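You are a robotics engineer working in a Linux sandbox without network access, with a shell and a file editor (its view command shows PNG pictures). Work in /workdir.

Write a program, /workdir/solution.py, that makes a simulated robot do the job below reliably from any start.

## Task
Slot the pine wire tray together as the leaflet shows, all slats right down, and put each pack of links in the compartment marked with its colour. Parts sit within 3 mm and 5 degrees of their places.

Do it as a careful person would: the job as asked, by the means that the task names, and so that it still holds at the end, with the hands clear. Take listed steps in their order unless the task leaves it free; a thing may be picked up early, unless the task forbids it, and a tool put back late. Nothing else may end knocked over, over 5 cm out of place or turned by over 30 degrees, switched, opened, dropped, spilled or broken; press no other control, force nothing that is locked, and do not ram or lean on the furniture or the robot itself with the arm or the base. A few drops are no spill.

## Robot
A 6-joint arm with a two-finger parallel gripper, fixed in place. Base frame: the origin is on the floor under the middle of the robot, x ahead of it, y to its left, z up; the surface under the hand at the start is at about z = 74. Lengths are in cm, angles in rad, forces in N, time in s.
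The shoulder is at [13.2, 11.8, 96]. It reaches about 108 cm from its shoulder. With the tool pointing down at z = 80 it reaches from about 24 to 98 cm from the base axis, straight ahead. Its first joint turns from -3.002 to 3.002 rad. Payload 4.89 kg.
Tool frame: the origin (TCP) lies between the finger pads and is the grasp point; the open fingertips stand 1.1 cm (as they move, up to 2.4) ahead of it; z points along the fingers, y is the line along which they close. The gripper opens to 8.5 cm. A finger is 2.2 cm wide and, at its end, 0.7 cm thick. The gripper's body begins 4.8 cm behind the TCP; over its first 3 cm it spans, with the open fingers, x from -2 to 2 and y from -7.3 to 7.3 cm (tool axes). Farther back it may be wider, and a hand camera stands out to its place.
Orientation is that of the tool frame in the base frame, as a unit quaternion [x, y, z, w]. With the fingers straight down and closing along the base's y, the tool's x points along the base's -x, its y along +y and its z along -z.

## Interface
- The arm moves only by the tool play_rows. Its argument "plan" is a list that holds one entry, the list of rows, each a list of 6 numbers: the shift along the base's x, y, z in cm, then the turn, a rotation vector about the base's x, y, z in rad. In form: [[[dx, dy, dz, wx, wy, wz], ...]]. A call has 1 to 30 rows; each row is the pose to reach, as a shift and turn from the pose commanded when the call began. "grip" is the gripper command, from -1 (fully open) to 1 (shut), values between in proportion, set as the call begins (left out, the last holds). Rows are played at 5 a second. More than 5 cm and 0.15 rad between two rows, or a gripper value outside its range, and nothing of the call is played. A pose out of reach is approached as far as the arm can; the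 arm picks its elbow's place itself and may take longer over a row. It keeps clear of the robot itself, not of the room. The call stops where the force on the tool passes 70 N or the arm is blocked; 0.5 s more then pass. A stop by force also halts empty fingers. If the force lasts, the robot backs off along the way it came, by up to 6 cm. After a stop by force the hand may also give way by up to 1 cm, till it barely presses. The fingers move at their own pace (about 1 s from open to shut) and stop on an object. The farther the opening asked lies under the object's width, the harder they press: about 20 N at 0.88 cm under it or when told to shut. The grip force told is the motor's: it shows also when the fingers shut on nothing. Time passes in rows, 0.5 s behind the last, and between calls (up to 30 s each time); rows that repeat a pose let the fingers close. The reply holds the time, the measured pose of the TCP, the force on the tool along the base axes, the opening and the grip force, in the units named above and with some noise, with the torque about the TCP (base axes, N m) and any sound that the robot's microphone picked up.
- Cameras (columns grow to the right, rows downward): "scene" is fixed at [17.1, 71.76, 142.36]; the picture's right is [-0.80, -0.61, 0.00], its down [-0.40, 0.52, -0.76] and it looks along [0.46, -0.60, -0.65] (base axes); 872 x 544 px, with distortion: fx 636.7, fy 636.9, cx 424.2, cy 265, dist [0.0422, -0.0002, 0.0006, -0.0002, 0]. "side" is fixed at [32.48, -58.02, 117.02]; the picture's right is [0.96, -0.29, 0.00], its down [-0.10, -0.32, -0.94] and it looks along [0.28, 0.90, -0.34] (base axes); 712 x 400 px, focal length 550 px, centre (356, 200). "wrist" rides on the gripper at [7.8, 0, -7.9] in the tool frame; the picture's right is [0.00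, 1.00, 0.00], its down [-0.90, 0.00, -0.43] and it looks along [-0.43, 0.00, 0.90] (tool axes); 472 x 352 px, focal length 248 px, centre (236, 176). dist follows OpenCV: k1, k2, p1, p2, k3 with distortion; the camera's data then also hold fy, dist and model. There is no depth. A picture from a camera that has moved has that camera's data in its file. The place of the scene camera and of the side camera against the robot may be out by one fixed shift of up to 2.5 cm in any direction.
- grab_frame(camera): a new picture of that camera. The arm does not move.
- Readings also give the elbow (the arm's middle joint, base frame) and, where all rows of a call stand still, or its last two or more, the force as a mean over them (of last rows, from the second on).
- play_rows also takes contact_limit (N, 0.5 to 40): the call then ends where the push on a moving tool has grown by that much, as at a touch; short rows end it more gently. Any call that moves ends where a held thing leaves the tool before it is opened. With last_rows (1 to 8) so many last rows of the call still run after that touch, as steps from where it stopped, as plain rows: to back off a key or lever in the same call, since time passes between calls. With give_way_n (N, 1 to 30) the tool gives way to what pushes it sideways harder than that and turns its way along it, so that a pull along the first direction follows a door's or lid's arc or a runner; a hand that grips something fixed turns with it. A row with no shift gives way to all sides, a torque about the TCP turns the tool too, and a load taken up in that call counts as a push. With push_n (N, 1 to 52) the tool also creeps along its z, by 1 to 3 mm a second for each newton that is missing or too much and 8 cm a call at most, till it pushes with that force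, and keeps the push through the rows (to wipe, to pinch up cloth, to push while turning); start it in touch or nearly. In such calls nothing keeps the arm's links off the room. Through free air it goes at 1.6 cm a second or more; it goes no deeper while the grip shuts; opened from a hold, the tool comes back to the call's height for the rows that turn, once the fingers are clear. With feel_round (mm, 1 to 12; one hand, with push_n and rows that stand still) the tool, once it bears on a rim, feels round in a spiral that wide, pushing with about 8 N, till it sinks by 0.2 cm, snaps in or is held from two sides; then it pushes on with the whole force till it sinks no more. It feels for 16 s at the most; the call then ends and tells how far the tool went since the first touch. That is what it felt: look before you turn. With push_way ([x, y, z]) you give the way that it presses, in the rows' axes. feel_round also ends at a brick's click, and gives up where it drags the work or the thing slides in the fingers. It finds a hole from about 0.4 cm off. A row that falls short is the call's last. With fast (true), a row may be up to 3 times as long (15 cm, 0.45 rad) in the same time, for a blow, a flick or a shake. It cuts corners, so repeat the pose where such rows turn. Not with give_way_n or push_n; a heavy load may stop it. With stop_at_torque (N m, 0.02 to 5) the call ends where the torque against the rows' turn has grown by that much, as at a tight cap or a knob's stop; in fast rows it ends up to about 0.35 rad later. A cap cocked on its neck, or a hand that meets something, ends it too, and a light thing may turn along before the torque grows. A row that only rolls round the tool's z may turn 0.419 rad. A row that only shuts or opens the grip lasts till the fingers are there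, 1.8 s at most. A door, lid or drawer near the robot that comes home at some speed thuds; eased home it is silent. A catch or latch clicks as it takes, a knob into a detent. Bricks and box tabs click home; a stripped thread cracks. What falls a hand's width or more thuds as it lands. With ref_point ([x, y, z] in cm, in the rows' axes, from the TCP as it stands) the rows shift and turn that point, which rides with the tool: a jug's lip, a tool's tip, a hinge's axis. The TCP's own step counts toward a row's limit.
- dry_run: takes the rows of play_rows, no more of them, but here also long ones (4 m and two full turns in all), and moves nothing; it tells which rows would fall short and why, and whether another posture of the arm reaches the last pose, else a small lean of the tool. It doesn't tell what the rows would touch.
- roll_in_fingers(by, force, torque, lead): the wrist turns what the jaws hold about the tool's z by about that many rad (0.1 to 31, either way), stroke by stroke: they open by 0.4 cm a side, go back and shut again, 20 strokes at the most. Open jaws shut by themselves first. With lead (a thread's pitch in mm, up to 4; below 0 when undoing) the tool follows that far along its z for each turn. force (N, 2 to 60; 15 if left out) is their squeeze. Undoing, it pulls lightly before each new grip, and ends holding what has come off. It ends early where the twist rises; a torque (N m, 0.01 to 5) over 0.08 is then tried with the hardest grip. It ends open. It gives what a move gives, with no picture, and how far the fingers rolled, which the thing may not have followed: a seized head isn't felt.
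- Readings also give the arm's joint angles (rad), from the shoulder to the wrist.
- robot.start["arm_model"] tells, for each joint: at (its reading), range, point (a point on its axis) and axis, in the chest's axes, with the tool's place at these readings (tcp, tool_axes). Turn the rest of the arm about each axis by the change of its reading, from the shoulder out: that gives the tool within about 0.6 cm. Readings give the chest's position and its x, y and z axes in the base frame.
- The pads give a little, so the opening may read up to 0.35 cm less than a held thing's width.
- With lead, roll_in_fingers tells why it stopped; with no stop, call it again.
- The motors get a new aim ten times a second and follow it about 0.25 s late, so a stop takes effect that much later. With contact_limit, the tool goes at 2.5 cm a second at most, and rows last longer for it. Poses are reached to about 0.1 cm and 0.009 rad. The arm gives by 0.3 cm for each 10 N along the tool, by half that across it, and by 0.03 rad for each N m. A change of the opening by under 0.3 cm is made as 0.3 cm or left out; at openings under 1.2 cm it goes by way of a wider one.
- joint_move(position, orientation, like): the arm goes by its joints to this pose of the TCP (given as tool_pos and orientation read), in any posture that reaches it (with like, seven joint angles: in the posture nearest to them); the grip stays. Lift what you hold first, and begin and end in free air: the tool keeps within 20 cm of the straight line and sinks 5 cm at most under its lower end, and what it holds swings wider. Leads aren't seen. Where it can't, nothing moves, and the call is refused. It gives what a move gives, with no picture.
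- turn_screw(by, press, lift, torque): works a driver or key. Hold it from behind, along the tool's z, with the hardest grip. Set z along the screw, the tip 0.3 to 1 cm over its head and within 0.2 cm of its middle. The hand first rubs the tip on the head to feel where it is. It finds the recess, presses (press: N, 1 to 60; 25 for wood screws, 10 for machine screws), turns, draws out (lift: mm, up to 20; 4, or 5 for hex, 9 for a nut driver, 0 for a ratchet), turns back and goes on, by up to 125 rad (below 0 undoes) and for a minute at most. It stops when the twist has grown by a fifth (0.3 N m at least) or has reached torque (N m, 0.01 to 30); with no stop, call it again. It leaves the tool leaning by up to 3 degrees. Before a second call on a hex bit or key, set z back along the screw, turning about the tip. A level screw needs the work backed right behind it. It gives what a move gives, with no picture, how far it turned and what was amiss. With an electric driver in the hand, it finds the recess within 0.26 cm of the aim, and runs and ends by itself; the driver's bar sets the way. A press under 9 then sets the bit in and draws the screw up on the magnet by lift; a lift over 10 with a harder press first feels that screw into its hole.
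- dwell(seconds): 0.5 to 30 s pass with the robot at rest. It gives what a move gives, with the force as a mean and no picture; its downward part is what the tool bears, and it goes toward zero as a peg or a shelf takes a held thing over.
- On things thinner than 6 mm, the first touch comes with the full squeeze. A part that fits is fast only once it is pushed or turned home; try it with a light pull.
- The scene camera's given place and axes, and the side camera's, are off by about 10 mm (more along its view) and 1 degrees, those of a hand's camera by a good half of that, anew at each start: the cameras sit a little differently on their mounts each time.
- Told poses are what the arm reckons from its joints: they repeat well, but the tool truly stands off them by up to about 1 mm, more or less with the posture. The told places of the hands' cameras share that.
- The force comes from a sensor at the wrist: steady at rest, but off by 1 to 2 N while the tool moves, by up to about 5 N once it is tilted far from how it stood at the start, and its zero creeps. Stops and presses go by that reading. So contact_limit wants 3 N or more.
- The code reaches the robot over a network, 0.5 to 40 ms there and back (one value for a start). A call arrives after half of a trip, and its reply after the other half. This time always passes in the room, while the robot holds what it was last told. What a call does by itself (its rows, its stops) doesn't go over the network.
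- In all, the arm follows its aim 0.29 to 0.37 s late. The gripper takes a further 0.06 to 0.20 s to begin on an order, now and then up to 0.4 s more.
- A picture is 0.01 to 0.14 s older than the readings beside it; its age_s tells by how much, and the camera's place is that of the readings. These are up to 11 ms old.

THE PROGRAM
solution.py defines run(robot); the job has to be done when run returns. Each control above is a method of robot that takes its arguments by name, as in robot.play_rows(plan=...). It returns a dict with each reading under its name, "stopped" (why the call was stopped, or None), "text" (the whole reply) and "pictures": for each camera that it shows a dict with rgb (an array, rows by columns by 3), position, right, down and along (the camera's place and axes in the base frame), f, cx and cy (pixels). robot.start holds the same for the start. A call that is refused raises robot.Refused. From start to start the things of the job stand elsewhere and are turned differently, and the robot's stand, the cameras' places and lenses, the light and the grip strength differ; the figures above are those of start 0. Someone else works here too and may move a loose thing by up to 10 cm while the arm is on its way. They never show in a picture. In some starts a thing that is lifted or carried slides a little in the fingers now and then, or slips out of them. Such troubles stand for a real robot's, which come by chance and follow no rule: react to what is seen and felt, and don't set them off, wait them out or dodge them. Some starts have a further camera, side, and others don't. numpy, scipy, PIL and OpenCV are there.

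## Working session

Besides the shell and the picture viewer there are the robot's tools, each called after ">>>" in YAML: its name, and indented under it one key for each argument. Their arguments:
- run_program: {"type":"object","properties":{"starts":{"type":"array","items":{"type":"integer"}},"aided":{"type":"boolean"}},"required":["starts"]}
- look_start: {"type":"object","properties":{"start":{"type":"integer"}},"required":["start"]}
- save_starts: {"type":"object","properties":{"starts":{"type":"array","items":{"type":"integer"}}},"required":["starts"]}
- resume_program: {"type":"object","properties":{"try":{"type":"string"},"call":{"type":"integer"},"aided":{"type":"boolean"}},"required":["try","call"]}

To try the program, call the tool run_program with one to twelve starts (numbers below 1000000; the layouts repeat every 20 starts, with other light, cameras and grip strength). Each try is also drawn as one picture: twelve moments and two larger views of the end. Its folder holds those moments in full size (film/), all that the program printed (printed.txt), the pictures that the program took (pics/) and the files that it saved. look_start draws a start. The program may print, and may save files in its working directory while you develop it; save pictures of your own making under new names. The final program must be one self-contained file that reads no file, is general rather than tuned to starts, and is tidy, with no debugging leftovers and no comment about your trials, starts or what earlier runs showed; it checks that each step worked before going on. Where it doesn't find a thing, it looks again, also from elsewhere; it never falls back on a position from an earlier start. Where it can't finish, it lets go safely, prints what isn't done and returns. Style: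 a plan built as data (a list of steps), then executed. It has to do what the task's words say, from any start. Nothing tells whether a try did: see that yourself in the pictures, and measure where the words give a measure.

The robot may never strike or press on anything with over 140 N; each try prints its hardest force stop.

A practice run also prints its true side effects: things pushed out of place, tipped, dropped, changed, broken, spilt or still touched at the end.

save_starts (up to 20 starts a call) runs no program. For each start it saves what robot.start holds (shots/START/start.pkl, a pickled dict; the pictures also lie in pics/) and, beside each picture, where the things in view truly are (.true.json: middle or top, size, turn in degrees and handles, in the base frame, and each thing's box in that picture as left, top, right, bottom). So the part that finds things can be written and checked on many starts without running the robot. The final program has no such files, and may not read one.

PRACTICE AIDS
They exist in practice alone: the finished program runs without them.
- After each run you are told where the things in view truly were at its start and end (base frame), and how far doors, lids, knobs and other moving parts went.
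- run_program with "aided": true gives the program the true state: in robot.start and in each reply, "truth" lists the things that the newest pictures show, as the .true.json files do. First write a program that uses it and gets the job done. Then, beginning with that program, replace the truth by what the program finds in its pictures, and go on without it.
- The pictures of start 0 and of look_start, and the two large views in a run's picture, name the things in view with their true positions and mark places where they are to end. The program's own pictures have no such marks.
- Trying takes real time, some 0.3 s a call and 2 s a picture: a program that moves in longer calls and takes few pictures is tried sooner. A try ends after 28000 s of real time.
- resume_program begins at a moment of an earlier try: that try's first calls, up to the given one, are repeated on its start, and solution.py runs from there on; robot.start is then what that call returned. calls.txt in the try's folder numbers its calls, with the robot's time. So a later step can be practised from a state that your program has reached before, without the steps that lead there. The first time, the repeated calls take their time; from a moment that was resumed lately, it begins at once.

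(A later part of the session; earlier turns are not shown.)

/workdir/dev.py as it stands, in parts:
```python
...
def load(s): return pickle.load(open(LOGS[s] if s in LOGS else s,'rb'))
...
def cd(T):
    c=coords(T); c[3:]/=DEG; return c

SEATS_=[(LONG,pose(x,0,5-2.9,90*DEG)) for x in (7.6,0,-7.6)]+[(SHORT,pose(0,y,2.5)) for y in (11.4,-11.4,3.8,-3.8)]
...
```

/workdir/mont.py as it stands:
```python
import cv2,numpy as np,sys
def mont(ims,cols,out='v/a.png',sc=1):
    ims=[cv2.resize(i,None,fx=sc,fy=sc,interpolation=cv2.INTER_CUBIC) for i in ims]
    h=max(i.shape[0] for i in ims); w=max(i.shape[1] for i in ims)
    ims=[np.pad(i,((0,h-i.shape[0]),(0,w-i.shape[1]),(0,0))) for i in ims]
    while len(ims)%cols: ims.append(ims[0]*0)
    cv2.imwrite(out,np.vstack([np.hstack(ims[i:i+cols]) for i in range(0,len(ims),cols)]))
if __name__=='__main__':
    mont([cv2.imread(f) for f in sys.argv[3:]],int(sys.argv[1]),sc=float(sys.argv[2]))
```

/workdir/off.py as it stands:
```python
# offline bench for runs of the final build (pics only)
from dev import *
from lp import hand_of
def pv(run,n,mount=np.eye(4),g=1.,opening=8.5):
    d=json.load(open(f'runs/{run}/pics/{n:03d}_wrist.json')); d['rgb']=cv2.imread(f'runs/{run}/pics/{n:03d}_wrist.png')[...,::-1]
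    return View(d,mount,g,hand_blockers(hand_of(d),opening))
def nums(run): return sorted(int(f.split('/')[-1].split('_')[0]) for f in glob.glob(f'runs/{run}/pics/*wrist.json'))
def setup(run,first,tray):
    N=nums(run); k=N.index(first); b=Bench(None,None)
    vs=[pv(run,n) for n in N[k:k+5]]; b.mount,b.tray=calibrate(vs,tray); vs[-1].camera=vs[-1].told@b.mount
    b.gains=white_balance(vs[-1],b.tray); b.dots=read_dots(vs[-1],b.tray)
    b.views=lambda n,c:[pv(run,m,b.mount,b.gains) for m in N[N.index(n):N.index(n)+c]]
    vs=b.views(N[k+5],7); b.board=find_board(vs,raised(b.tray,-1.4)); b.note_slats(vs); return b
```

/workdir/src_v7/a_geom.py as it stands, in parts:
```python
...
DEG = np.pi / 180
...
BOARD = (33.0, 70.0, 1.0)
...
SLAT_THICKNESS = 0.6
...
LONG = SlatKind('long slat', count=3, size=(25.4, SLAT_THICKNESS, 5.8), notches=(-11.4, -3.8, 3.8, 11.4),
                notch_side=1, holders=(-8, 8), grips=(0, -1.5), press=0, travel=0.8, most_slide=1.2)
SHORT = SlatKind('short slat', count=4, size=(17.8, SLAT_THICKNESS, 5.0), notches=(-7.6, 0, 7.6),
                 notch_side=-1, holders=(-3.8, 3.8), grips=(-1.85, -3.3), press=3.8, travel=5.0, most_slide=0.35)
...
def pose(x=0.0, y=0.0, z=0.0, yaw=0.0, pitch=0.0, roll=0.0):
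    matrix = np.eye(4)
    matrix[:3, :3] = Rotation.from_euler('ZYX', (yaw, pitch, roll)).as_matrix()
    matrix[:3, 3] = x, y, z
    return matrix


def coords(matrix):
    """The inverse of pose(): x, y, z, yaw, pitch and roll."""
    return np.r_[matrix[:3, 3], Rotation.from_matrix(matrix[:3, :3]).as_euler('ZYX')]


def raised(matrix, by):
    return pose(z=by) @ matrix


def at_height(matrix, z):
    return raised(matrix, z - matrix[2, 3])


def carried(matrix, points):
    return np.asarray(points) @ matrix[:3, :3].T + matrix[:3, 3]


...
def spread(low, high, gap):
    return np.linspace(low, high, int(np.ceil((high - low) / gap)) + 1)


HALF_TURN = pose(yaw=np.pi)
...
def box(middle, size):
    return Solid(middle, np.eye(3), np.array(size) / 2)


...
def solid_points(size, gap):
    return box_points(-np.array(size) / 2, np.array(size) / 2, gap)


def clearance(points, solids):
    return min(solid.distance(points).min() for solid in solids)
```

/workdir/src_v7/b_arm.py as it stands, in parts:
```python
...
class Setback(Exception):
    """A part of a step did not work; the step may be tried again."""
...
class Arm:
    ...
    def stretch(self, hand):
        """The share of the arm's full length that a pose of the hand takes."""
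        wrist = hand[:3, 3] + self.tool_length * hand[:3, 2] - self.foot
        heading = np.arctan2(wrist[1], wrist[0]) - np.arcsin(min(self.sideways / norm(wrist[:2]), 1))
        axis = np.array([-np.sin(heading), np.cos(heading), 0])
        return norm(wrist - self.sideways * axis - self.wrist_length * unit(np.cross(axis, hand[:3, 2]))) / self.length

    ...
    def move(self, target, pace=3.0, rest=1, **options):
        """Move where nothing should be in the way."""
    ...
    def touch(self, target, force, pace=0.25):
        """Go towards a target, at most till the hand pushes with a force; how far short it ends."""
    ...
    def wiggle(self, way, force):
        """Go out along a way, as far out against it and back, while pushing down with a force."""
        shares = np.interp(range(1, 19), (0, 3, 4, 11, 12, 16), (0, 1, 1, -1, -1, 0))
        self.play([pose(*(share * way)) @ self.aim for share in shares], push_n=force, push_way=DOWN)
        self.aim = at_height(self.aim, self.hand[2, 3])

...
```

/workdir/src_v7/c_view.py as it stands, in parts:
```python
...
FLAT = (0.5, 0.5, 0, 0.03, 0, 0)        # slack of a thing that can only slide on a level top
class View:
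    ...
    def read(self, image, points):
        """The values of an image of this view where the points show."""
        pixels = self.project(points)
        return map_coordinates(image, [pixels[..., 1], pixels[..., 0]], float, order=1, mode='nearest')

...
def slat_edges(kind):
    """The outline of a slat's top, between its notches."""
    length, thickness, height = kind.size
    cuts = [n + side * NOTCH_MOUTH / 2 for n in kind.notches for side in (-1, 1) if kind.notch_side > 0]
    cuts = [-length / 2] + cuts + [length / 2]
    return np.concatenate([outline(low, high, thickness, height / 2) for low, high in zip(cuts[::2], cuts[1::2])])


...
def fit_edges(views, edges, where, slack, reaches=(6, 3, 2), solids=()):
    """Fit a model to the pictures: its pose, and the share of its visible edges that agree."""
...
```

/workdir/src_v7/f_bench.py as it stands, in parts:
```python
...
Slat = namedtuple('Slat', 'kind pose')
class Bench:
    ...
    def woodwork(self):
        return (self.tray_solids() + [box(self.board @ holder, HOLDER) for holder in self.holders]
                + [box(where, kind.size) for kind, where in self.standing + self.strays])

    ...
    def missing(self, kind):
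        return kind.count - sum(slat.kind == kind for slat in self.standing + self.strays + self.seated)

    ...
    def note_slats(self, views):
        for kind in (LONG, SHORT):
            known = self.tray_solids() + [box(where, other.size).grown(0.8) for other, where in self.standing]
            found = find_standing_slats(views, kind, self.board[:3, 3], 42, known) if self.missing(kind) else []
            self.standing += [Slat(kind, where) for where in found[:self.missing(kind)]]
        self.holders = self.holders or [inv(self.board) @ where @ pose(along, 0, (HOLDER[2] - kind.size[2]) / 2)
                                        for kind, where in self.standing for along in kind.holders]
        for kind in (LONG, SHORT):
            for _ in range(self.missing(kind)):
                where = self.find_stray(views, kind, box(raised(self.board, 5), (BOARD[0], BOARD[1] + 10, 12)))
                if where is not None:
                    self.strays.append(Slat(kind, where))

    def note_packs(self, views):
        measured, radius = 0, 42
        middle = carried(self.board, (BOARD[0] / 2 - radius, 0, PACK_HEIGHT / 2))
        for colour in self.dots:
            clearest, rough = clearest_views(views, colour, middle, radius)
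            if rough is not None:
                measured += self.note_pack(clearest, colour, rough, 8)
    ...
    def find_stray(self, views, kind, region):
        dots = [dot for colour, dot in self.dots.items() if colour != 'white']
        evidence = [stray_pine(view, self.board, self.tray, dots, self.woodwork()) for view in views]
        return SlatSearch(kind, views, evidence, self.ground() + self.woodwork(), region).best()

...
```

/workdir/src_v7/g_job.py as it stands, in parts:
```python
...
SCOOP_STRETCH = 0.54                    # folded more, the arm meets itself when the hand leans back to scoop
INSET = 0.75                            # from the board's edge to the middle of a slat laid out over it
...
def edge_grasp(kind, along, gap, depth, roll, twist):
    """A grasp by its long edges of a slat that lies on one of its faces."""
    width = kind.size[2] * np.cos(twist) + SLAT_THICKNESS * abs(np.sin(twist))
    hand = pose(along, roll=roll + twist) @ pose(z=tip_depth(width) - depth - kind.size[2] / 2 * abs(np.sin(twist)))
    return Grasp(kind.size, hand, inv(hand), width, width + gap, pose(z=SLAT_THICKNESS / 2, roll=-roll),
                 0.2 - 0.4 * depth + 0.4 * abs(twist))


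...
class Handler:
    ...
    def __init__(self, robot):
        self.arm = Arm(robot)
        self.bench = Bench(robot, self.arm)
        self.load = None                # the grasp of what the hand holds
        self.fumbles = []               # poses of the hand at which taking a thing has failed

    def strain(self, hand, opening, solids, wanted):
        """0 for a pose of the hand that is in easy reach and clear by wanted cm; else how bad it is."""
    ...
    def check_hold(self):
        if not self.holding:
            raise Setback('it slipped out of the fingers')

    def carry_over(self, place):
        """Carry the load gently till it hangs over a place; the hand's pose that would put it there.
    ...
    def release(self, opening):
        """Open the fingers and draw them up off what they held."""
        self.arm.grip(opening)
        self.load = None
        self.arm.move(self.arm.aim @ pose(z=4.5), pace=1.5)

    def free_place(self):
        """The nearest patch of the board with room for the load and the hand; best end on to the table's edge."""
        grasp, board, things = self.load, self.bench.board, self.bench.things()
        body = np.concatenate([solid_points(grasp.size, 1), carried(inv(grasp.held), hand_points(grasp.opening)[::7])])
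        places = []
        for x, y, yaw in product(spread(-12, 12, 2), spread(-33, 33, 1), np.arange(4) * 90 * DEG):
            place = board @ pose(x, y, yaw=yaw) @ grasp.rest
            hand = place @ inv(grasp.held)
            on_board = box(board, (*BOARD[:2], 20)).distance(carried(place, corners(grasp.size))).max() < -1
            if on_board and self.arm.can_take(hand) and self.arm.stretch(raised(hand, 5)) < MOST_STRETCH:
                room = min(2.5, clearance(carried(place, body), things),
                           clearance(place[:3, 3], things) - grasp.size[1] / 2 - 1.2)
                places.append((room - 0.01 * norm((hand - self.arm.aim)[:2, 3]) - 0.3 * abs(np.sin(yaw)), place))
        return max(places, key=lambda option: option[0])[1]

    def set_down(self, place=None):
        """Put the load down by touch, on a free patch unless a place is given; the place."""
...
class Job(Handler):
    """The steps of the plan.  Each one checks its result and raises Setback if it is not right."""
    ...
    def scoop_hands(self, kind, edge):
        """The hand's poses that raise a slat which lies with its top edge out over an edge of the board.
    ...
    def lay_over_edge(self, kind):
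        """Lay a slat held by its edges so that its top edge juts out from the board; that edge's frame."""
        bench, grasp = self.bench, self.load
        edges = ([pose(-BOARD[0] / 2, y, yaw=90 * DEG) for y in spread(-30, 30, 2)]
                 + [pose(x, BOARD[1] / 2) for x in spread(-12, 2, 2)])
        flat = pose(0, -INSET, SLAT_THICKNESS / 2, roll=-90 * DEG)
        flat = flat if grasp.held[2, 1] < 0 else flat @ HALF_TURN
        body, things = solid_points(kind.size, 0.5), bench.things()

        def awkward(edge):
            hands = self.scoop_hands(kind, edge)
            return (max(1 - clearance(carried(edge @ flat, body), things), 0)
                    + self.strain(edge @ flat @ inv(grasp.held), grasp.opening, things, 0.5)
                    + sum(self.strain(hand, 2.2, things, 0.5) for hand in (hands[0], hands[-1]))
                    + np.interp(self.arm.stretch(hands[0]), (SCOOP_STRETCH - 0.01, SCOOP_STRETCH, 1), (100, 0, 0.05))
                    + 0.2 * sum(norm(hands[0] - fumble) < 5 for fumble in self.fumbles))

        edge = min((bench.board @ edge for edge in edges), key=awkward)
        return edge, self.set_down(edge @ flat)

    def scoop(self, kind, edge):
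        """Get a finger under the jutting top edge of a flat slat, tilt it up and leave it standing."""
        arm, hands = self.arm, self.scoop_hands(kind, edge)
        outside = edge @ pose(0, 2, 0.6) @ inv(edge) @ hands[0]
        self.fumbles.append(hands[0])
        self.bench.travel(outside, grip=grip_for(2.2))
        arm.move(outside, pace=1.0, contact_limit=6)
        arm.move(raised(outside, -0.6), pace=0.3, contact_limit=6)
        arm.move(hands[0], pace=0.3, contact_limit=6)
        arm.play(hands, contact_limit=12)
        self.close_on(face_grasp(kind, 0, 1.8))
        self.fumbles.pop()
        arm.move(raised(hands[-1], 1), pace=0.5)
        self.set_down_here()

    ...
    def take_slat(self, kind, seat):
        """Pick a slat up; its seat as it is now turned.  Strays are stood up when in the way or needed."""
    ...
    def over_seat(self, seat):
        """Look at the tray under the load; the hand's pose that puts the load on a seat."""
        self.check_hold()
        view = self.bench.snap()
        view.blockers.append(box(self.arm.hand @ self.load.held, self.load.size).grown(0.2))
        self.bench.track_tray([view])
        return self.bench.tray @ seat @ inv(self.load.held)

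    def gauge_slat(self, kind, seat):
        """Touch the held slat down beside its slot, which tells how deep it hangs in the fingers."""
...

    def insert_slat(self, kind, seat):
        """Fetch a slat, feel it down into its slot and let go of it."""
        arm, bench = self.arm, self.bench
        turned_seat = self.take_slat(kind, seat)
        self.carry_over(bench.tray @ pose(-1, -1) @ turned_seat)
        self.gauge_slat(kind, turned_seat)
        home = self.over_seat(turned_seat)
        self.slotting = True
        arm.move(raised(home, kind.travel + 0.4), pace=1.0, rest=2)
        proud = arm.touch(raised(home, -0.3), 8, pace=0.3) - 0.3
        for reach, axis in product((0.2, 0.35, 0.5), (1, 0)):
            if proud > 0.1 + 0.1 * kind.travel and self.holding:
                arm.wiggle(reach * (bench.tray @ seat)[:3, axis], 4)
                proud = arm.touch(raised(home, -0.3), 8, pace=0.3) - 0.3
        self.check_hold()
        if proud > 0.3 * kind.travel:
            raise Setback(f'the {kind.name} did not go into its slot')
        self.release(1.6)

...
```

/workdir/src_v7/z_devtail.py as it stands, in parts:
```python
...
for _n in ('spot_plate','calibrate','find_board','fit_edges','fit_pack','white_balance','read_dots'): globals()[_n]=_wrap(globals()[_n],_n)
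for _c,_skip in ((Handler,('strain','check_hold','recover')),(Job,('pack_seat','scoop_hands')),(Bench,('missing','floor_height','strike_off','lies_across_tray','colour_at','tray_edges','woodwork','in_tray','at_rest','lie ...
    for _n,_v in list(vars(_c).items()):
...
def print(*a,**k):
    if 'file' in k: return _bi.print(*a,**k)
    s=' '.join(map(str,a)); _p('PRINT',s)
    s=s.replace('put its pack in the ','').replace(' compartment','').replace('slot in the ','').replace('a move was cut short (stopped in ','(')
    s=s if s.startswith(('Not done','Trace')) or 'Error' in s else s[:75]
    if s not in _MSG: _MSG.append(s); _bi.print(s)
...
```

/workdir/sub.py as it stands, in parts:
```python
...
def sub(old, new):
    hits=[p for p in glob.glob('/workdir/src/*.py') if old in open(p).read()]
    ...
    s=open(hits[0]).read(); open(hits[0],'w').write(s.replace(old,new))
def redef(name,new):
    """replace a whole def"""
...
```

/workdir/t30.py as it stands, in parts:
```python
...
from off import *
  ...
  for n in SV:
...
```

View /workdir/v/a.png

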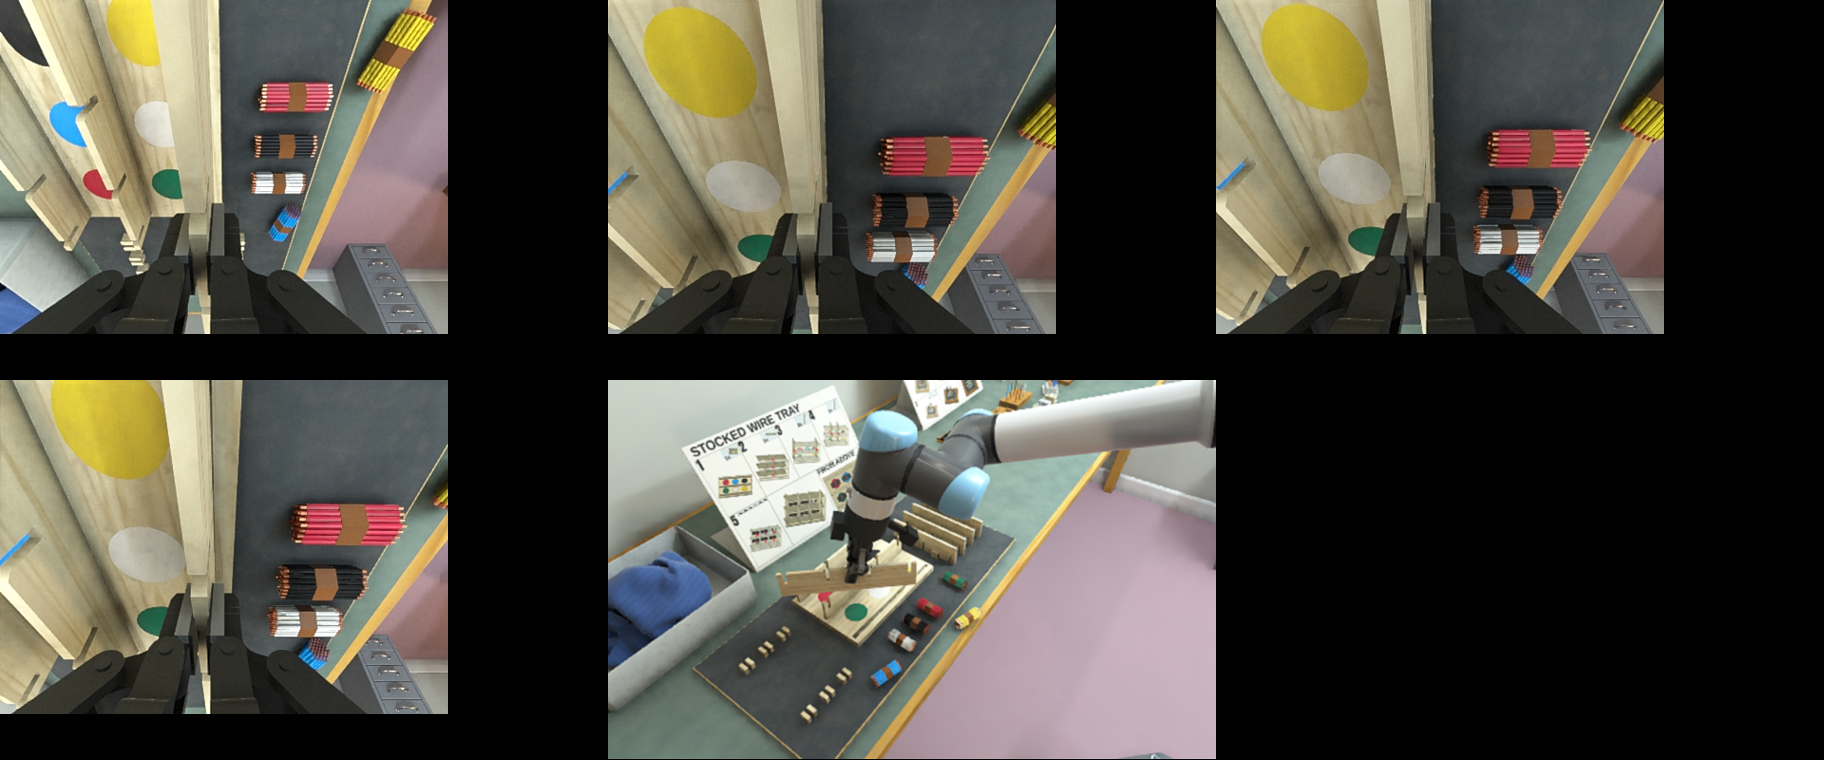

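```bash
cd /workdir && ls shots | head -30 | tr '\n' ' '; ls shots/8 shots/8/pics; python -c "
import json;d=json.load(open('shots/8/pics/000_scene.true.json'));print(type(d)); 
for t in (d if isinstance(d,list) else d[list(d)[0]])[-8:]: print(t)"; python - <<'E'
import json,glob
for s in range(20):
    T={}
    for f in glob.glob(f'/workdir/shots/{s}/pics/*.true.json'):
        d=json.load(open(f))
        for t in (d if isinstance(d,list) else d[list(d)[0]]): T[t['name']]=t
    B=T['tray kit board']['centre']
    print(s,B[:2],T['tray kit board']['yaw'],[(round(t['centre'][0]-B[0],1),round(t['centre'][1]-B[1],1),t['yaw']) for n,t in T.items() if 'pack' in n])
E
```

```text
0 1 10 11 12 13 14 15 16 17 18 19 2 3 4 5 6 7 8 9 shots/8:
pics
start.pkl

shots/8/pics:
000_scene.json
000_scene.png
000_scene.true.json
000_side.json
000_side.png
000_side.true.json
000_wrist.json
000_wrist.png
000_wrist.true.json
<class 'dict'>Traceback (most recent call last):
  File "<string>", line 3, in <module>
    for t in (d if isinstance(d,list) else d[list(d)[0]])[-8:]: print(t)
             ~~~~~~~~~~~~~~~~~~~~~~~~~~~~~~~~~~~~~~~~~~~~^^^^^
TypeError: 'float' object is not subscriptable
Traceback (most recent call last):
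  File "<stdin>", line 6, in <module>
TypeError: 'float' object is not iterable
```

```bash
cd /workdir && python -c "
import json;d=json.load(open('shots/8/pics/000_scene.true.json'));print(str(d)[:700])"
```

```text
{'time_s': 0.0, 'things': [{'name': 'long notched slat', 'centre': [84.5, 46.0, 77.9], 'size': [25.4, 0.6, 5.8], 'yaw': 0.0, 'tilt': 0, 'foot_top_z': [75.0, 80.8], 'box': [249, 166, 368, 293]}, {'name': 'long notched slat', 'centre': [84.5, 50.5, 77.9], 'size': [25.4, 0.6, 5.8], 'yaw': 0.0, 'tilt': 0, 'foot_top_z': [75.0, 80.8], 'box': [226, 155, 347, 279]}, {'name': 'long notched slat', 'centre': [84.5, 55.0, 77.9], 'size': [25.4, 0.6, 5.8], 'yaw': 0.0, 'tilt': 0, 'foot_top_z': [75.0, 80.8], 'box': [204, 144, 326, 265]}, {'name': 'short notched slat', 'centre': [84.5, 8.0, 77.5], 'size': [0.6, 17.8, 5.0], 'yaw': -90.0, 'tilt': 0, 'foot_top_z': [75.0, 80.0], 'box': [493, 296, 570, 411]}, {'n
```

```bash
cd /workdir && cat > lay.py <<'E'
from dev import *
class R: pass
def layout(s,long_left=2,short_left=4):
    T={}
    for f in glob.glob(f'/workdir/shots/{s}/pics/*.true.json'):
        for t in json.load(open(f))['things']: T[t['name']]=t
    r=R(); r.start=pickle.load(open(f'shots/{s}/start.pkl','rb')); j=Job(r); b=j.bench
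    b.board=pose(*T['tray kit board']['centre'][:2],75); b.tray=b.board@pose(3.5,0,1.4)
    b.holders=[pose(a,y,.8) for a in (-3.8,3.8) for y in (-18,-22,-26,-30)]+[pose(a,y,.8) for a in (-8,8) for y in (20,24.5,29)]
    b.standing=[Slat(LONG,b.board@pose(0,y,2.9)) for y in (29,24.5,20)[:long_left]]+[Slat(SHORT,b.board@pose(0,y,2.5)) for y in (-30,-26,-22,-18)[:short_left]]
    b.seated=[Slat(*x) for x in SEATS_[:6-long_left-short_left]]
    b.packs={n.split()[0]:pose(*t['centre'],t['yaw']*DEG) for n,t in T.items() if 'pack' in n}
    return j
if __name__=='__main__':
  for s in range(20):
    j=layout(s); B=j.bench.board
    print(s,cd(B)[:2],[cd(inv(B)@p)[[0,1,3]].round(0).astype(int).tolist() for p in j.bench.packs.values() if abs(cd(inv(B)@p)[0]+12)>.2 or abs(cd(p)[3])>1])
E
python lay.py
```

```text
Traceback (most recent call last):
  File "/workdir/lay.py", line 16, in <module>
    j=layout(s); B=j.bench.board
  File "/workdir/lay.py", line 8, in layout
    b.board=pose(*T['tray kit board']['centre'][:2],75); b.tray=b.board@pose(3.5,0,1.4)
                  ~^^^^^^^^^^^^^^^^^^
KeyError: 'tray kit board'
```

```bash
cd /workdir && python - <<'E'
import re
s=open('lay.py').read()
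s=s.replace("    T={}\n","    T={}; ys=[]\n").replace("T[t['name']]=t\n","T[t['name']]=t; ys+=[t['centre'][1]]*('long' in t['name'])\n").replace("pose(*T['tray kit board']['centre'][:2],75)","pose(T['long notched slat']['centre'][0],min(ys)-20,75)")
open('lay.py','w').write(s)
E
python lay.py
```

```text
0 [64.5 21. ] [[-18, 10, 89], [-19, 2, 71]]
1 [69.5 21. ] [[-16, 14, 55], [-18, 1, 83]]
2 [74.5 31. ] [[-11, 15, 129], [-19, 4, -91]]
3 [69.5 21. ] [[-18, 13, 154]]
4 [69.5 21. ] [[-19, 5, -86]]
5 [79.5 11. ] [[-13, 16, -173], [-19, 0, 112], [-14, -12, -154], [-11, 5, 58]]
6 [69.5 11. ] [[-13, 16, 13], [-19, 0, -90], [-19, -12, -71], [-19, 7, 3]]
7 [69.5 26. ] [[-18, 14, -151], [-17, -12, -163], [-20, -6, 89]]
8 [84.5 26. ] [[-14, 15, 75], [-19, -6, -106]]
9 [69.5 16. ] [[-19, 13, -75]]
10 [69.5 21. ] [[-19, 15, -86], [-14, -14, -19], [-16, 8, -27]]
11 [69.5 16. ] [[-18, -1, -95], [-10, 12, -4]]
12 [79.5 21. ] [[-18, 14, 100], [-18, 4, -84]]
13 [74.5 16. ] [[-10, 15, -89], [-19, -12, -68]]
14 [69.5 16. ] [[-19, -1, -105], [-11, 1, 155], [-13, -14, -120]]
15 [64.5 11. ] [[-18, 15, 45], [-19, 7, 107]]
16 [84.5 21. ] [[-16, 12, -177], [-18, -8, -25]]
17 [64.5 16. ] [[-19, 6, 110]]
18 [74.5 21. ] [[-15, 14, 140], [-20, 7, 85]]
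19 [64.5 16. ] [[-13, 12, 107], [-18, 3, -143], [-12, -14, -12], [-20, 10, 80]]
```

```bash
cd /workdir && cat > t34.py <<'E'
from lay import *
def ev(j,kind,edges):
    self=j; bench=j.bench; grasp=edge_grasp(kind,0,1.2,0.25,90*DEG,0)
    flat = pose(0, -INSET, SLAT_THICKNESS / 2, roll=-90 * DEG)
    flat = flat if grasp.held[2, 1] < 0 else flat @ HALF_TURN
    body, things = solid_points(kind.size, 0.5), bench.things()
    def awkward(edge):
        hands = self.scoop_hands(kind, edge)
        return np.array([max(1 - clearance(carried(edge @ flat, body), things), 0)
                    , self.strain(edge @ flat @ inv(grasp.held), grasp.opening, things, 0.5)
                    , *(self.strain(hand, 2.2, things, 0.5) for hand in (hands[0], hands[-1]))
                    , np.interp(self.arm.stretch(hands[0]), (SCOOP_STRETCH - 0.01, SCOOP_STRETCH, 1), (100, 0, 0.05))])
    r=[(awkward(bench.board@e),e) for e in edges]; a,e=min(r,key=lambda x:x[0].sum())
    return f'{e[0,3]:.0f},{e[1,3]:.0f}:{a.sum():.1f}({a[0]:.1f})'.ljust(19)
F=lambda lo,hi:[pose(-BOARD[0] / 2, y, yaw=90 * DEG) for y in spread(lo,hi, 2)]
for s in range(20):
    o=[]
    for kind,ll,sl in ((LONG,2,4),(SHORT,0,3)):
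        j=layout(s,ll,sl)
        o+=[ev(j,kind,E) for E in (F(-30,30),F(-32,-32)+F(32,32),[pose(x,35) for x in spread(-14,2,2)],[pose(x,-35,yaw=np.pi) for x in spread(-14,2,2)])]+['|']
    print(str(s).ljust(2),*o)
E
python t34.py
```

```text
0  -16,28:10.8(0.8)    -16,32:0.9(0.8)     -14,35:0.9(0.0)     -14,-35:inf(0.8)    | -16,28:0.0(0.0)     -16,32:0.0(0.0)     -14,35:0.0(0.0)     -14,-35:inf(0.4)    |
1  -16,26:4.8(1.6)     -16,32:0.9(0.8)     -14,35:1.3(0.0)     -14,-35:inf(0.8)    | -16,28:0.0(0.0)     -16,32:0.0(0.0)     -14,35:0.3(0.0)     -14,-35:inf(0.4)    |
2  -16,20:1.6(1.6)     -16,32:0.9(0.8)     -14,35:4.0(0.0)     -14,-35:inf(0.8)    | -16,28:0.0(0.0)     -16,32:0.0(0.0)     -14,35:3.1(0.0)     -14,-35:inf(0.4)    |
3  -16,26:5.1(2.0)     -16,32:0.9(0.8)     -14,35:1.3(0.0)     -14,-35:inf(0.8)    | -16,26:0.0(0.0)     -16,32:0.0(0.0)     -14,35:0.4(0.0)     -14,-35:inf(0.4)    |
4  -16,26:4.3(1.2)     -16,32:0.9(0.8)     -14,35:1.3(0.0)     -14,-35:inf(0.8)    | -16,26:0.0(0.0)     -16,32:0.0(0.0)     -14,35:0.4(0.0)     -14,-35:inf(0.4)    |
5  -16,30:10.8(0.9)    -16,32:0.9(0.9)     -14,35:0.9(0.0)     -14,-35:inf(0.8)    | -16,28:0.0(0.0)     -16,32:0.0(0.0)     -14,35:0.0(0.0)     -14,-35:inf(0.4)    |
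6  -16,-30:100.4(0.0)  -16,-32:100.1(0.0)  -14,35:0.9(0.0)     -14,-35:inf(0.8)    | -16,-30:100.0(0.0)  -16,-32:100.0(0.0)  -14,35:0.0(0.0)     -14,-35:inf(0.4)    |
7  -16,20:2.0(2.0)     -16,32:0.9(0.8)     -14,35:2.4(0.0)     -14,-35:inf(0.8)    | -16,28:0.0(0.0)     -16,32:0.0(0.0)     -14,35:1.4(0.0)     -14,-35:inf(0.4)    |
8  -16,20:1.6(1.6)     -16,32:0.9(0.9)     -14,35:4.4(0.0)     -14,-35:inf(0.8)    | -16,30:0.0(0.0)     -16,32:0.0(0.0)     -14,35:3.5(0.0)     -14,-35:inf(0.4)    |
9  -16,30:10.8(0.8)    -16,32:0.9(0.8)     -14,35:0.9(0.0)     -14,-35:inf(0.8)    | -16,30:0.0(0.0)     -16,32:0.0(0.0)     -14,35:0.0(0.0)     -14,-35:inf(0.4)    |
10 -16,26:4.8(1.6)     -16,32:0.9(0.8)     -14,35:1.3(0.0)     -14,-35:inf(0.8)    | -16,28:0.0(0.0)     -16,32:0.0(0.0)     -14,35:0.3(0.0)     -14,-35:inf(0.4)    |
11 -16,30:10.8(0.8)    -16,32:0.9(0.8)     -14,35:0.9(0.0)     -14,-35:inf(0.8)    | -16,30:0.0(0.0)     -16,32:0.0(0.0)     -14,35:0.0(0.0)     -14,-35:inf(0.4)    |
12 -16,20:2.0(2.0)     -16,32:0.9(0.9)     -14,35:2.7(0.0)     -14,-35:inf(0.8)    | -16,28:0.0(0.0)     -16,32:0.0(0.0)     -14,35:1.7(0.0)     -14,-35:inf(0.4)    |
13 -16,28:10.8(0.8)    -16,32:0.9(0.8)     -14,35:0.9(0.0)     -14,-35:inf(0.8)    | -16,26:0.0(0.0)     -16,32:0.0(0.0)     -14,35:0.0(0.0)     -14,-35:inf(0.4)    |
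14 -16,30:10.8(0.8)    -16,32:0.9(0.8)     -14,35:0.9(0.0)     -14,-35:inf(0.8)    | -16,30:0.0(0.0)     -16,32:0.0(0.0)     -14,35:0.0(0.0)     -14,-35:inf(0.4)    |
15 -16,-30:100.4(0.0)  -16,-32:100.1(0.0)  -14,35:0.9(0.0)     -14,-35:inf(0.8)    | -16,-30:100.0(0.0)  -16,-32:100.0(0.0)  -14,35:0.0(0.0)     -14,-35:inf(0.4)    |
16 -16,16:1.6(1.6)     -16,32:0.9(0.9)     -14,35:3.4(0.0)     -14,-35:inf(0.8)    | -16,24:0.0(0.0)     -16,32:0.0(0.0)     -14,35:2.5(0.0)     -14,-35:inf(0.4)    |
17 -16,20:101.6(1.6)   -16,32:97.8(0.8)    -14,35:0.9(0.0)     -14,-35:inf(0.8)    | -16,24:100.0(0.0)   -16,32:73.1(0.0)    -14,35:0.0(0.0)     -14,-35:inf(0.4)    |
18 -16,22:1.6(1.6)     -16,32:0.9(0.8)     -14,35:2.0(0.0)     -14,-35:inf(0.8)    | -16,28:0.0(0.0)     -16,32:0.0(0.0)     -14,35:1.0(0.0)     -14,-35:inf(0.4)    |
19 -16,18:101.6(1.6)   -16,32:100.8(0.8)   -14,35:0.9(0.0)     -14,-35:inf(0.8)    | -16,26:100.0(0.0)   -16,32:76.7(0.0)    -14,35:0.0(0.0)     -14,-35:inf(0.4)    |
```

```bash
cd /workdir && cat sub.py; cat > ed7.py <<'E'
from sub import *
sub("""        edges = ([pose(-BOARD[0] / 2, y, yaw=90 * DEG) for y in spread(-30, 30, 2)]""",
    """        edges = ([pose(-BOARD[0] / 2, y, yaw=90 * DEG) for y in spread(-32, 32, 2)]""")
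sub("""            return (max(1 - clearance(carried(edge @ flat, body), things), 0)
""","""            return (np.interp(clearance(carried(edge @ flat, body), things), (-0.3, 0, 1), (5, 0.5, 0))
""")
sub("""        edge = min((bench.board @ edge for edge in edges), key=awkward)
        return edge, self.set_down(edge @ flat)
""","""        edge = min((bench.board @ edge for edge in edges), key=awkward)
        self.fumbles.append(edge)
        return edge, self.set_down(edge @ flat)
""")
sub("""                    + 0.2 * sum(norm(hands[0] - fumble) < 5 for fumble in self.fumbles))""",
    """                    + 0.2 * sum(norm(edge - fumble) < 5 for fumble in self.fumbles))""")
sub("""        self.fumbles.append(hands[0])
""","")
sub("""        self.fumbles = []               # poses of the hand at which taking a thing has failed
""","""        self.fumbles = []               # poses at which taking a thing has failed
        self.patches = []               # places where things have been put down
""")
sub("""        \"\"\"The nearest patch of the board with room for the load and the hand; best end on to the table's edge.\"\"\"""",
    """        \"\"\"A near patch of the board with room for the load and the hand; best unused and end on to the robot.\"\"\"""")
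sub("""                places.append((room - 0.01 * norm((hand - self.arm.aim)[:2, 3]) - 0.3 * abs(np.sin(yaw)), place))
        return max(places, key=lambda option: option[0])[1]
""","""                drawbacks = abs(np.sin(yaw)) + sum(norm((place - patch)[:2, 3]) < 3 for patch in self.patches)
                places.append((room - 0.01 * norm((hand - self.arm.aim)[:2, 3]) - 0.3 * drawbacks, place))
        self.patches.append(max(places, key=lambda option: option[0])[1])
        return self.patches[-1]
""")
redef('insert_slat','''    def feel_into_slot(self, kind, seat):
        """Take the held slat over its seat and work it down; whether it went in."""
        arm, bench = self.arm, self.bench
        self.carry_over(bench.tray @ pose(-1, -1) @ seat)
        self.gauge_slat(kind, seat)
        home = self.over_seat(seat)
        self.slotting = True
        arm.move(raised(home, kind.travel + 0.4), pace=1.0, rest=2)
        proud = arm.touch(raised(home, -0.3), 8, pace=0.3) - 0.3
        for reach, axis in product((0.2, 0.35, 0.5), (1, 0)):
            if proud > 0.1 + 0.1 * kind.travel and self.holding:
                arm.wiggle(reach * (bench.tray @ seat)[:3, axis], 4)
                proud = arm.touch(raised(home, -0.3), 8, pace=0.3) - 0.3
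        self.check_hold()
        return proud < 0.3 * kind.travel

    def insert_slat(self, kind, seat):
        turned_seat = self.take_slat(kind, seat)
        if not any(self.feel_into_slot(kind, turned_seat) for _ in range(2)):
            raise Setback(f'the {kind.name} did not go into its slot')
        self.release(1.6)
''')
sub("""        for kind in (LONG, SHORT):
            for _ in range(self.missing(kind)):
                where = self.find_stray(views, kind, box(raised(self.board, 5), (BOARD[0], BOARD[1] + 10, 12)))
                if where is not None:
                    self.strays.append(Slat(kind, where))
""","""        for kind in (LONG, SHORT):
            for _ in range(self.missing(kind)):
                self.note_missing_slat(views, kind)

    def note_missing_slat(self, views, kind):
        \"\"\"Seek a slat any way up; it may stand upright after all, against a light background.\"\"\"
        where = self.find_stray(views, kind, box(self.board @ pose(-1.5, 0, 5), np.add(BOARD, (3, 10, 11))))
        if where is None:
            return
        top = coords(where @ pose(z=kind.size[2] / 2))
        upright = at_height(pose(*top[:4]), self.board[2, 3] + kind.size[2] / 2)
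        upright, agreeing = fit_edges(views, slat_edges(kind), upright, FLAT, solids=self.woodwork())
        off = coords(inv(upright) @ where)
        if agreeing > 0.4 and abs(off[2]) < 0.5 and norm(off[3:]) < 6 * DEG:
            self.standing.append(Slat(kind, upright))
        else:
            self.strays.append(Slat(kind, where))
""")
E
python ed7.py; ./build.sh; grep -n "def insert_slat" -B22 -A12 src/g_job.py | head -60; cat t31.py; cat runs/039_start1537/printed.txt | cut -c1-150; python lp.py 039_start1537 150 420 | cut -c1-200
```

```text
import glob,re
def sub(old, new):
    hits=[p for p in glob.glob('/workdir/src/*.py') if old in open(p).read()]
    if len(hits)!=1 or open(hits[0]).read().count(old)!=1: print('!!! NO/MULTI MATCH',hits,old[:90]); return
    s=open(hits[0]).read(); open(hits[0],'w').write(s.replace(old,new))
def redef(name,new):
    """replace a whole def"""
    for p in glob.glob('/workdir/src/[a-y]*.py'):
        s=open(p).read(); m=re.search(r'^( *)def '+name+r'\(.*?\n(?:(?:\1 +.*)?\n)*',s,re.M)
        if m:
            body=m.group(0); tail=body[len(body.rstrip('\n')):]
            open(p,'w').write(s[:m.start()]+(new.strip('\n')+tail if new else '')+s[m.end():]); return
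    print('!!! NO DEF',name)
1748 solution.py
368-        slid = self.arm.lower(3.8, 6, pace=0.3) - beside[2, 3]
369-        self.load = self.load._replace(held=inv(beside) @ raised(beside @ self.load.held, -slid))
370-        self.arm.move(raised(self.arm.aim, 0.5))
371-        if slid > kind.most_slide:
372-            raise Setback(f'the {kind.name} has slid in the fingers')
373-
374-    def feel_into_slot(self, kind, seat):
375-        """Take the held slat over its seat and work it down; whether it went in."""
376-        arm, bench = self.arm, self.bench
377-        self.carry_over(bench.tray @ pose(-1, -1) @ seat)
378-        self.gauge_slat(kind, seat)
379-        home = self.over_seat(seat)
380-        self.slotting = True
381-        arm.move(raised(home, kind.travel + 0.4), pace=1.0, rest=2)
382-        proud = arm.touch(raised(home, -0.3), 8, pace=0.3) - 0.3
383-        for reach, axis in product((0.2, 0.35, 0.5), (1, 0)):
384-            if proud > 0.1 + 0.1 * kind.travel and self.holding:
385-                arm.wiggle(reach * (bench.tray @ seat)[:3, axis], 4)
386-                proud = arm.touch(raised(home, -0.3), 8, pace=0.3) - 0.3
387-        self.check_hold()
388-        return proud < 0.3 * kind.travel
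389-
390:    def insert_slat(self, kind, seat):
391-        turned_seat = self.take_slat(kind, seat)
392-        if not any(self.feel_into_slot(kind, turned_seat) for _ in range(2)):
393-            raise Setback(f'the {kind.name} did not go into its slot')
394-        self.release(1.6)
395-
396-    def press_home(self, seat, along):
397-        """Press with shut fingers at a place along a seat; whether a slat is there and right down."""
398-        arm, bench = self.arm, self.bench
399-        top = at_height(bench.tray @ seat @ pose(along), bench.tray[2, 3] + WALL_HEIGHT)
400-        hands = [top @ pose(z=1, yaw=turn, pitch=lean) @ pose(z=tip_depth(0)) for lean in LEANS for turn in (0, np.pi)]
401-        over = min(hands, key=lambda hand: self.strain(hand, 0, bench.ground(), 0) + 0.001 * norm(hand - arm.aim))
402-        bench.travel(over, grip=grip_for(0))
import sys; sys.argv=['','039_start1537',64.5,16,6,150,520]
from t30 import *
vs=b.views(297,7); b.standing=[]
for top in light_rectangles(vs,b.board[:3,3]+(0,0,5),42,17.8,.6,14):
    w,a=fit_edges(vs,slat_edges(SHORT),raised(top,-2.5),FLAT,(3,2),b.tray_solids()); print(cd(w)[[0,1,3]],round(a,2),end='; ')
w,a=fit_edges(vs,slat_edges(SHORT),pose(66.2,49.1,77.5),FLAT,(3,2),b.tray_solids()); print('\n',cd(w),a)
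mont([np.uint8(v.rgb[...,::-1]) for v in vs[5:]],2)
slot in the left inner short slat: the short slat has slid in the fingers
slot in the right inner short slat: no short slat was found standing free
slot in the right inner short slat: a move was cut short (stopped in row 7: the force on the tool changed by as much as was asked; the commanded pose 
slot in the right inner short slat: no short slat was found standing free
slot in the right inner short slat: a move was cut short (stopped in row 7: the force on the tool changed by as much as was asked; the commanded pose 
slot in the right inner short slat: no short slat was found standing free
slot in the right inner short slat: a move was cut short (stopped in row 6: the force on the tool changed by as much as was asked; the commanded pose 
slot in the right inner short slat: no short slat was found standing free
slot in the right inner short slat: no short slat was found standing free
Not done: slot in the right inner short slat; press the left end short slat right down; press the right end short slat right down; press the left inne

157:65,26,89|0 161:65,26,86|0 
175:65,-6,88|0 
185:65,4,89|0 189:65,4,86|0 
202:65,-10,88|0 
213:65,19,89|0 
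229:72,20,100|0 231:65,12,100|0 233:62,-8,100|0 235:50,-1,100|0 238:50,16,100|0 240:50,33,100|0 242:62,40,100|0 245:65,-14,88|0 
256:65,19,89|0 260:65,19,86|0 
273:61,40,97|-0 275:72,40,97|-0 277:66,49,97|-0 279:72,58,97|-0 281:61,58,97|-0 
297:72,20,100|0 300:65,12,100|0 302:62,-8,100|0 304:50,-1,100|0 306:50,16,100|0 308:50,33,100|0 310:62,40,100|0 313:61,40,97|0 315:72,39,97|0 317:66,49,97|0 319:72,58,97|0 321:61,58,97|0 
337:72,20,100|0 339:65,12,100|0 341:62,-8,100|0 343:50,-1,100|0 345:50,16,100|0 347:50,33,100|0 349:62,40,100|0 352:61,40,98|0 354:72,39,97|0 356:66,49,97|0 358:72,58,97|0 360:61,58,97|0 
376:72,20,100|0 378:65,12,100|0 380:62,-8,100|0 382:50,-1,100|0 384:50,16,100|0 386:50,33,100|0 388:62,40,100|0 391:61,39,98|-1 393:72,39,98|-1 395:66,48,98|-1 397:72,57,97|-1 399:61,57,97|-1 
415:72,20,100|0 417:65,12,100|0 419:62,-8,100|0 
```

```bash
cd /workdir && (timeout 550 python t30.py 039_start1537 64.5 16 6 290 800 > o1.txt 2>&1 &  timeout 550 python t30.py 039_start1588 84.5 26 2 150 600 > o2.txt 2>&1; wait); cat o1.txt o2.txt
```

```text
297 stand [[66.2, 49.1, 0.4]] stray []
337 stand [[66.1, 49.1, 0.3]] stray []
376 stand [[66.6, 49.1, -0.2]] stray []
415 stand [[66.2, 49.1, 0.2]] stray []
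454 stand [[66.4, 49.3, -1.4]] stray []
492 stand [[66.1, 49.1, 0.5]] stray []
507 stand [[66.2, 49.1, 0.4]] stray []
545 stand [[66.1, 49.1, -0.0]] stray []
584 stand [[66.2, 49.2, -1.3]] stray []
622 stand [[66.1, 49.1, 0.7]] stray []
660 stand [[66.2, 49.1, 0.3]] stray []
698 stand [[66.2, 49.1, 0.2]] stray []
740 stand [[66.0, 49.3, -1.0]] stray []
778 stand [[66.2, 49.2, 0.3]] stray []
```

```bash
cd /workdir && (timeout 500 python -u t30.py 039_start1588 84.5 26 2 150 480 2>&1 | cut -c1-150); sed -i "s/'note_slats','note_packs'/'note_slats','note_missing_slat','note_packs'/" src/z_devtail.py; ./build.sh; (echo "DROP={'long':0.75,'short':0.0};WHEN=(0.03,1.0)"; cat exp3.py; echo "
_bp2=build_plan
def build_plan(): return _bp2()[:4]
ATTEMPTS=4") >> solution.py
```

```text
1748 solution.py
```

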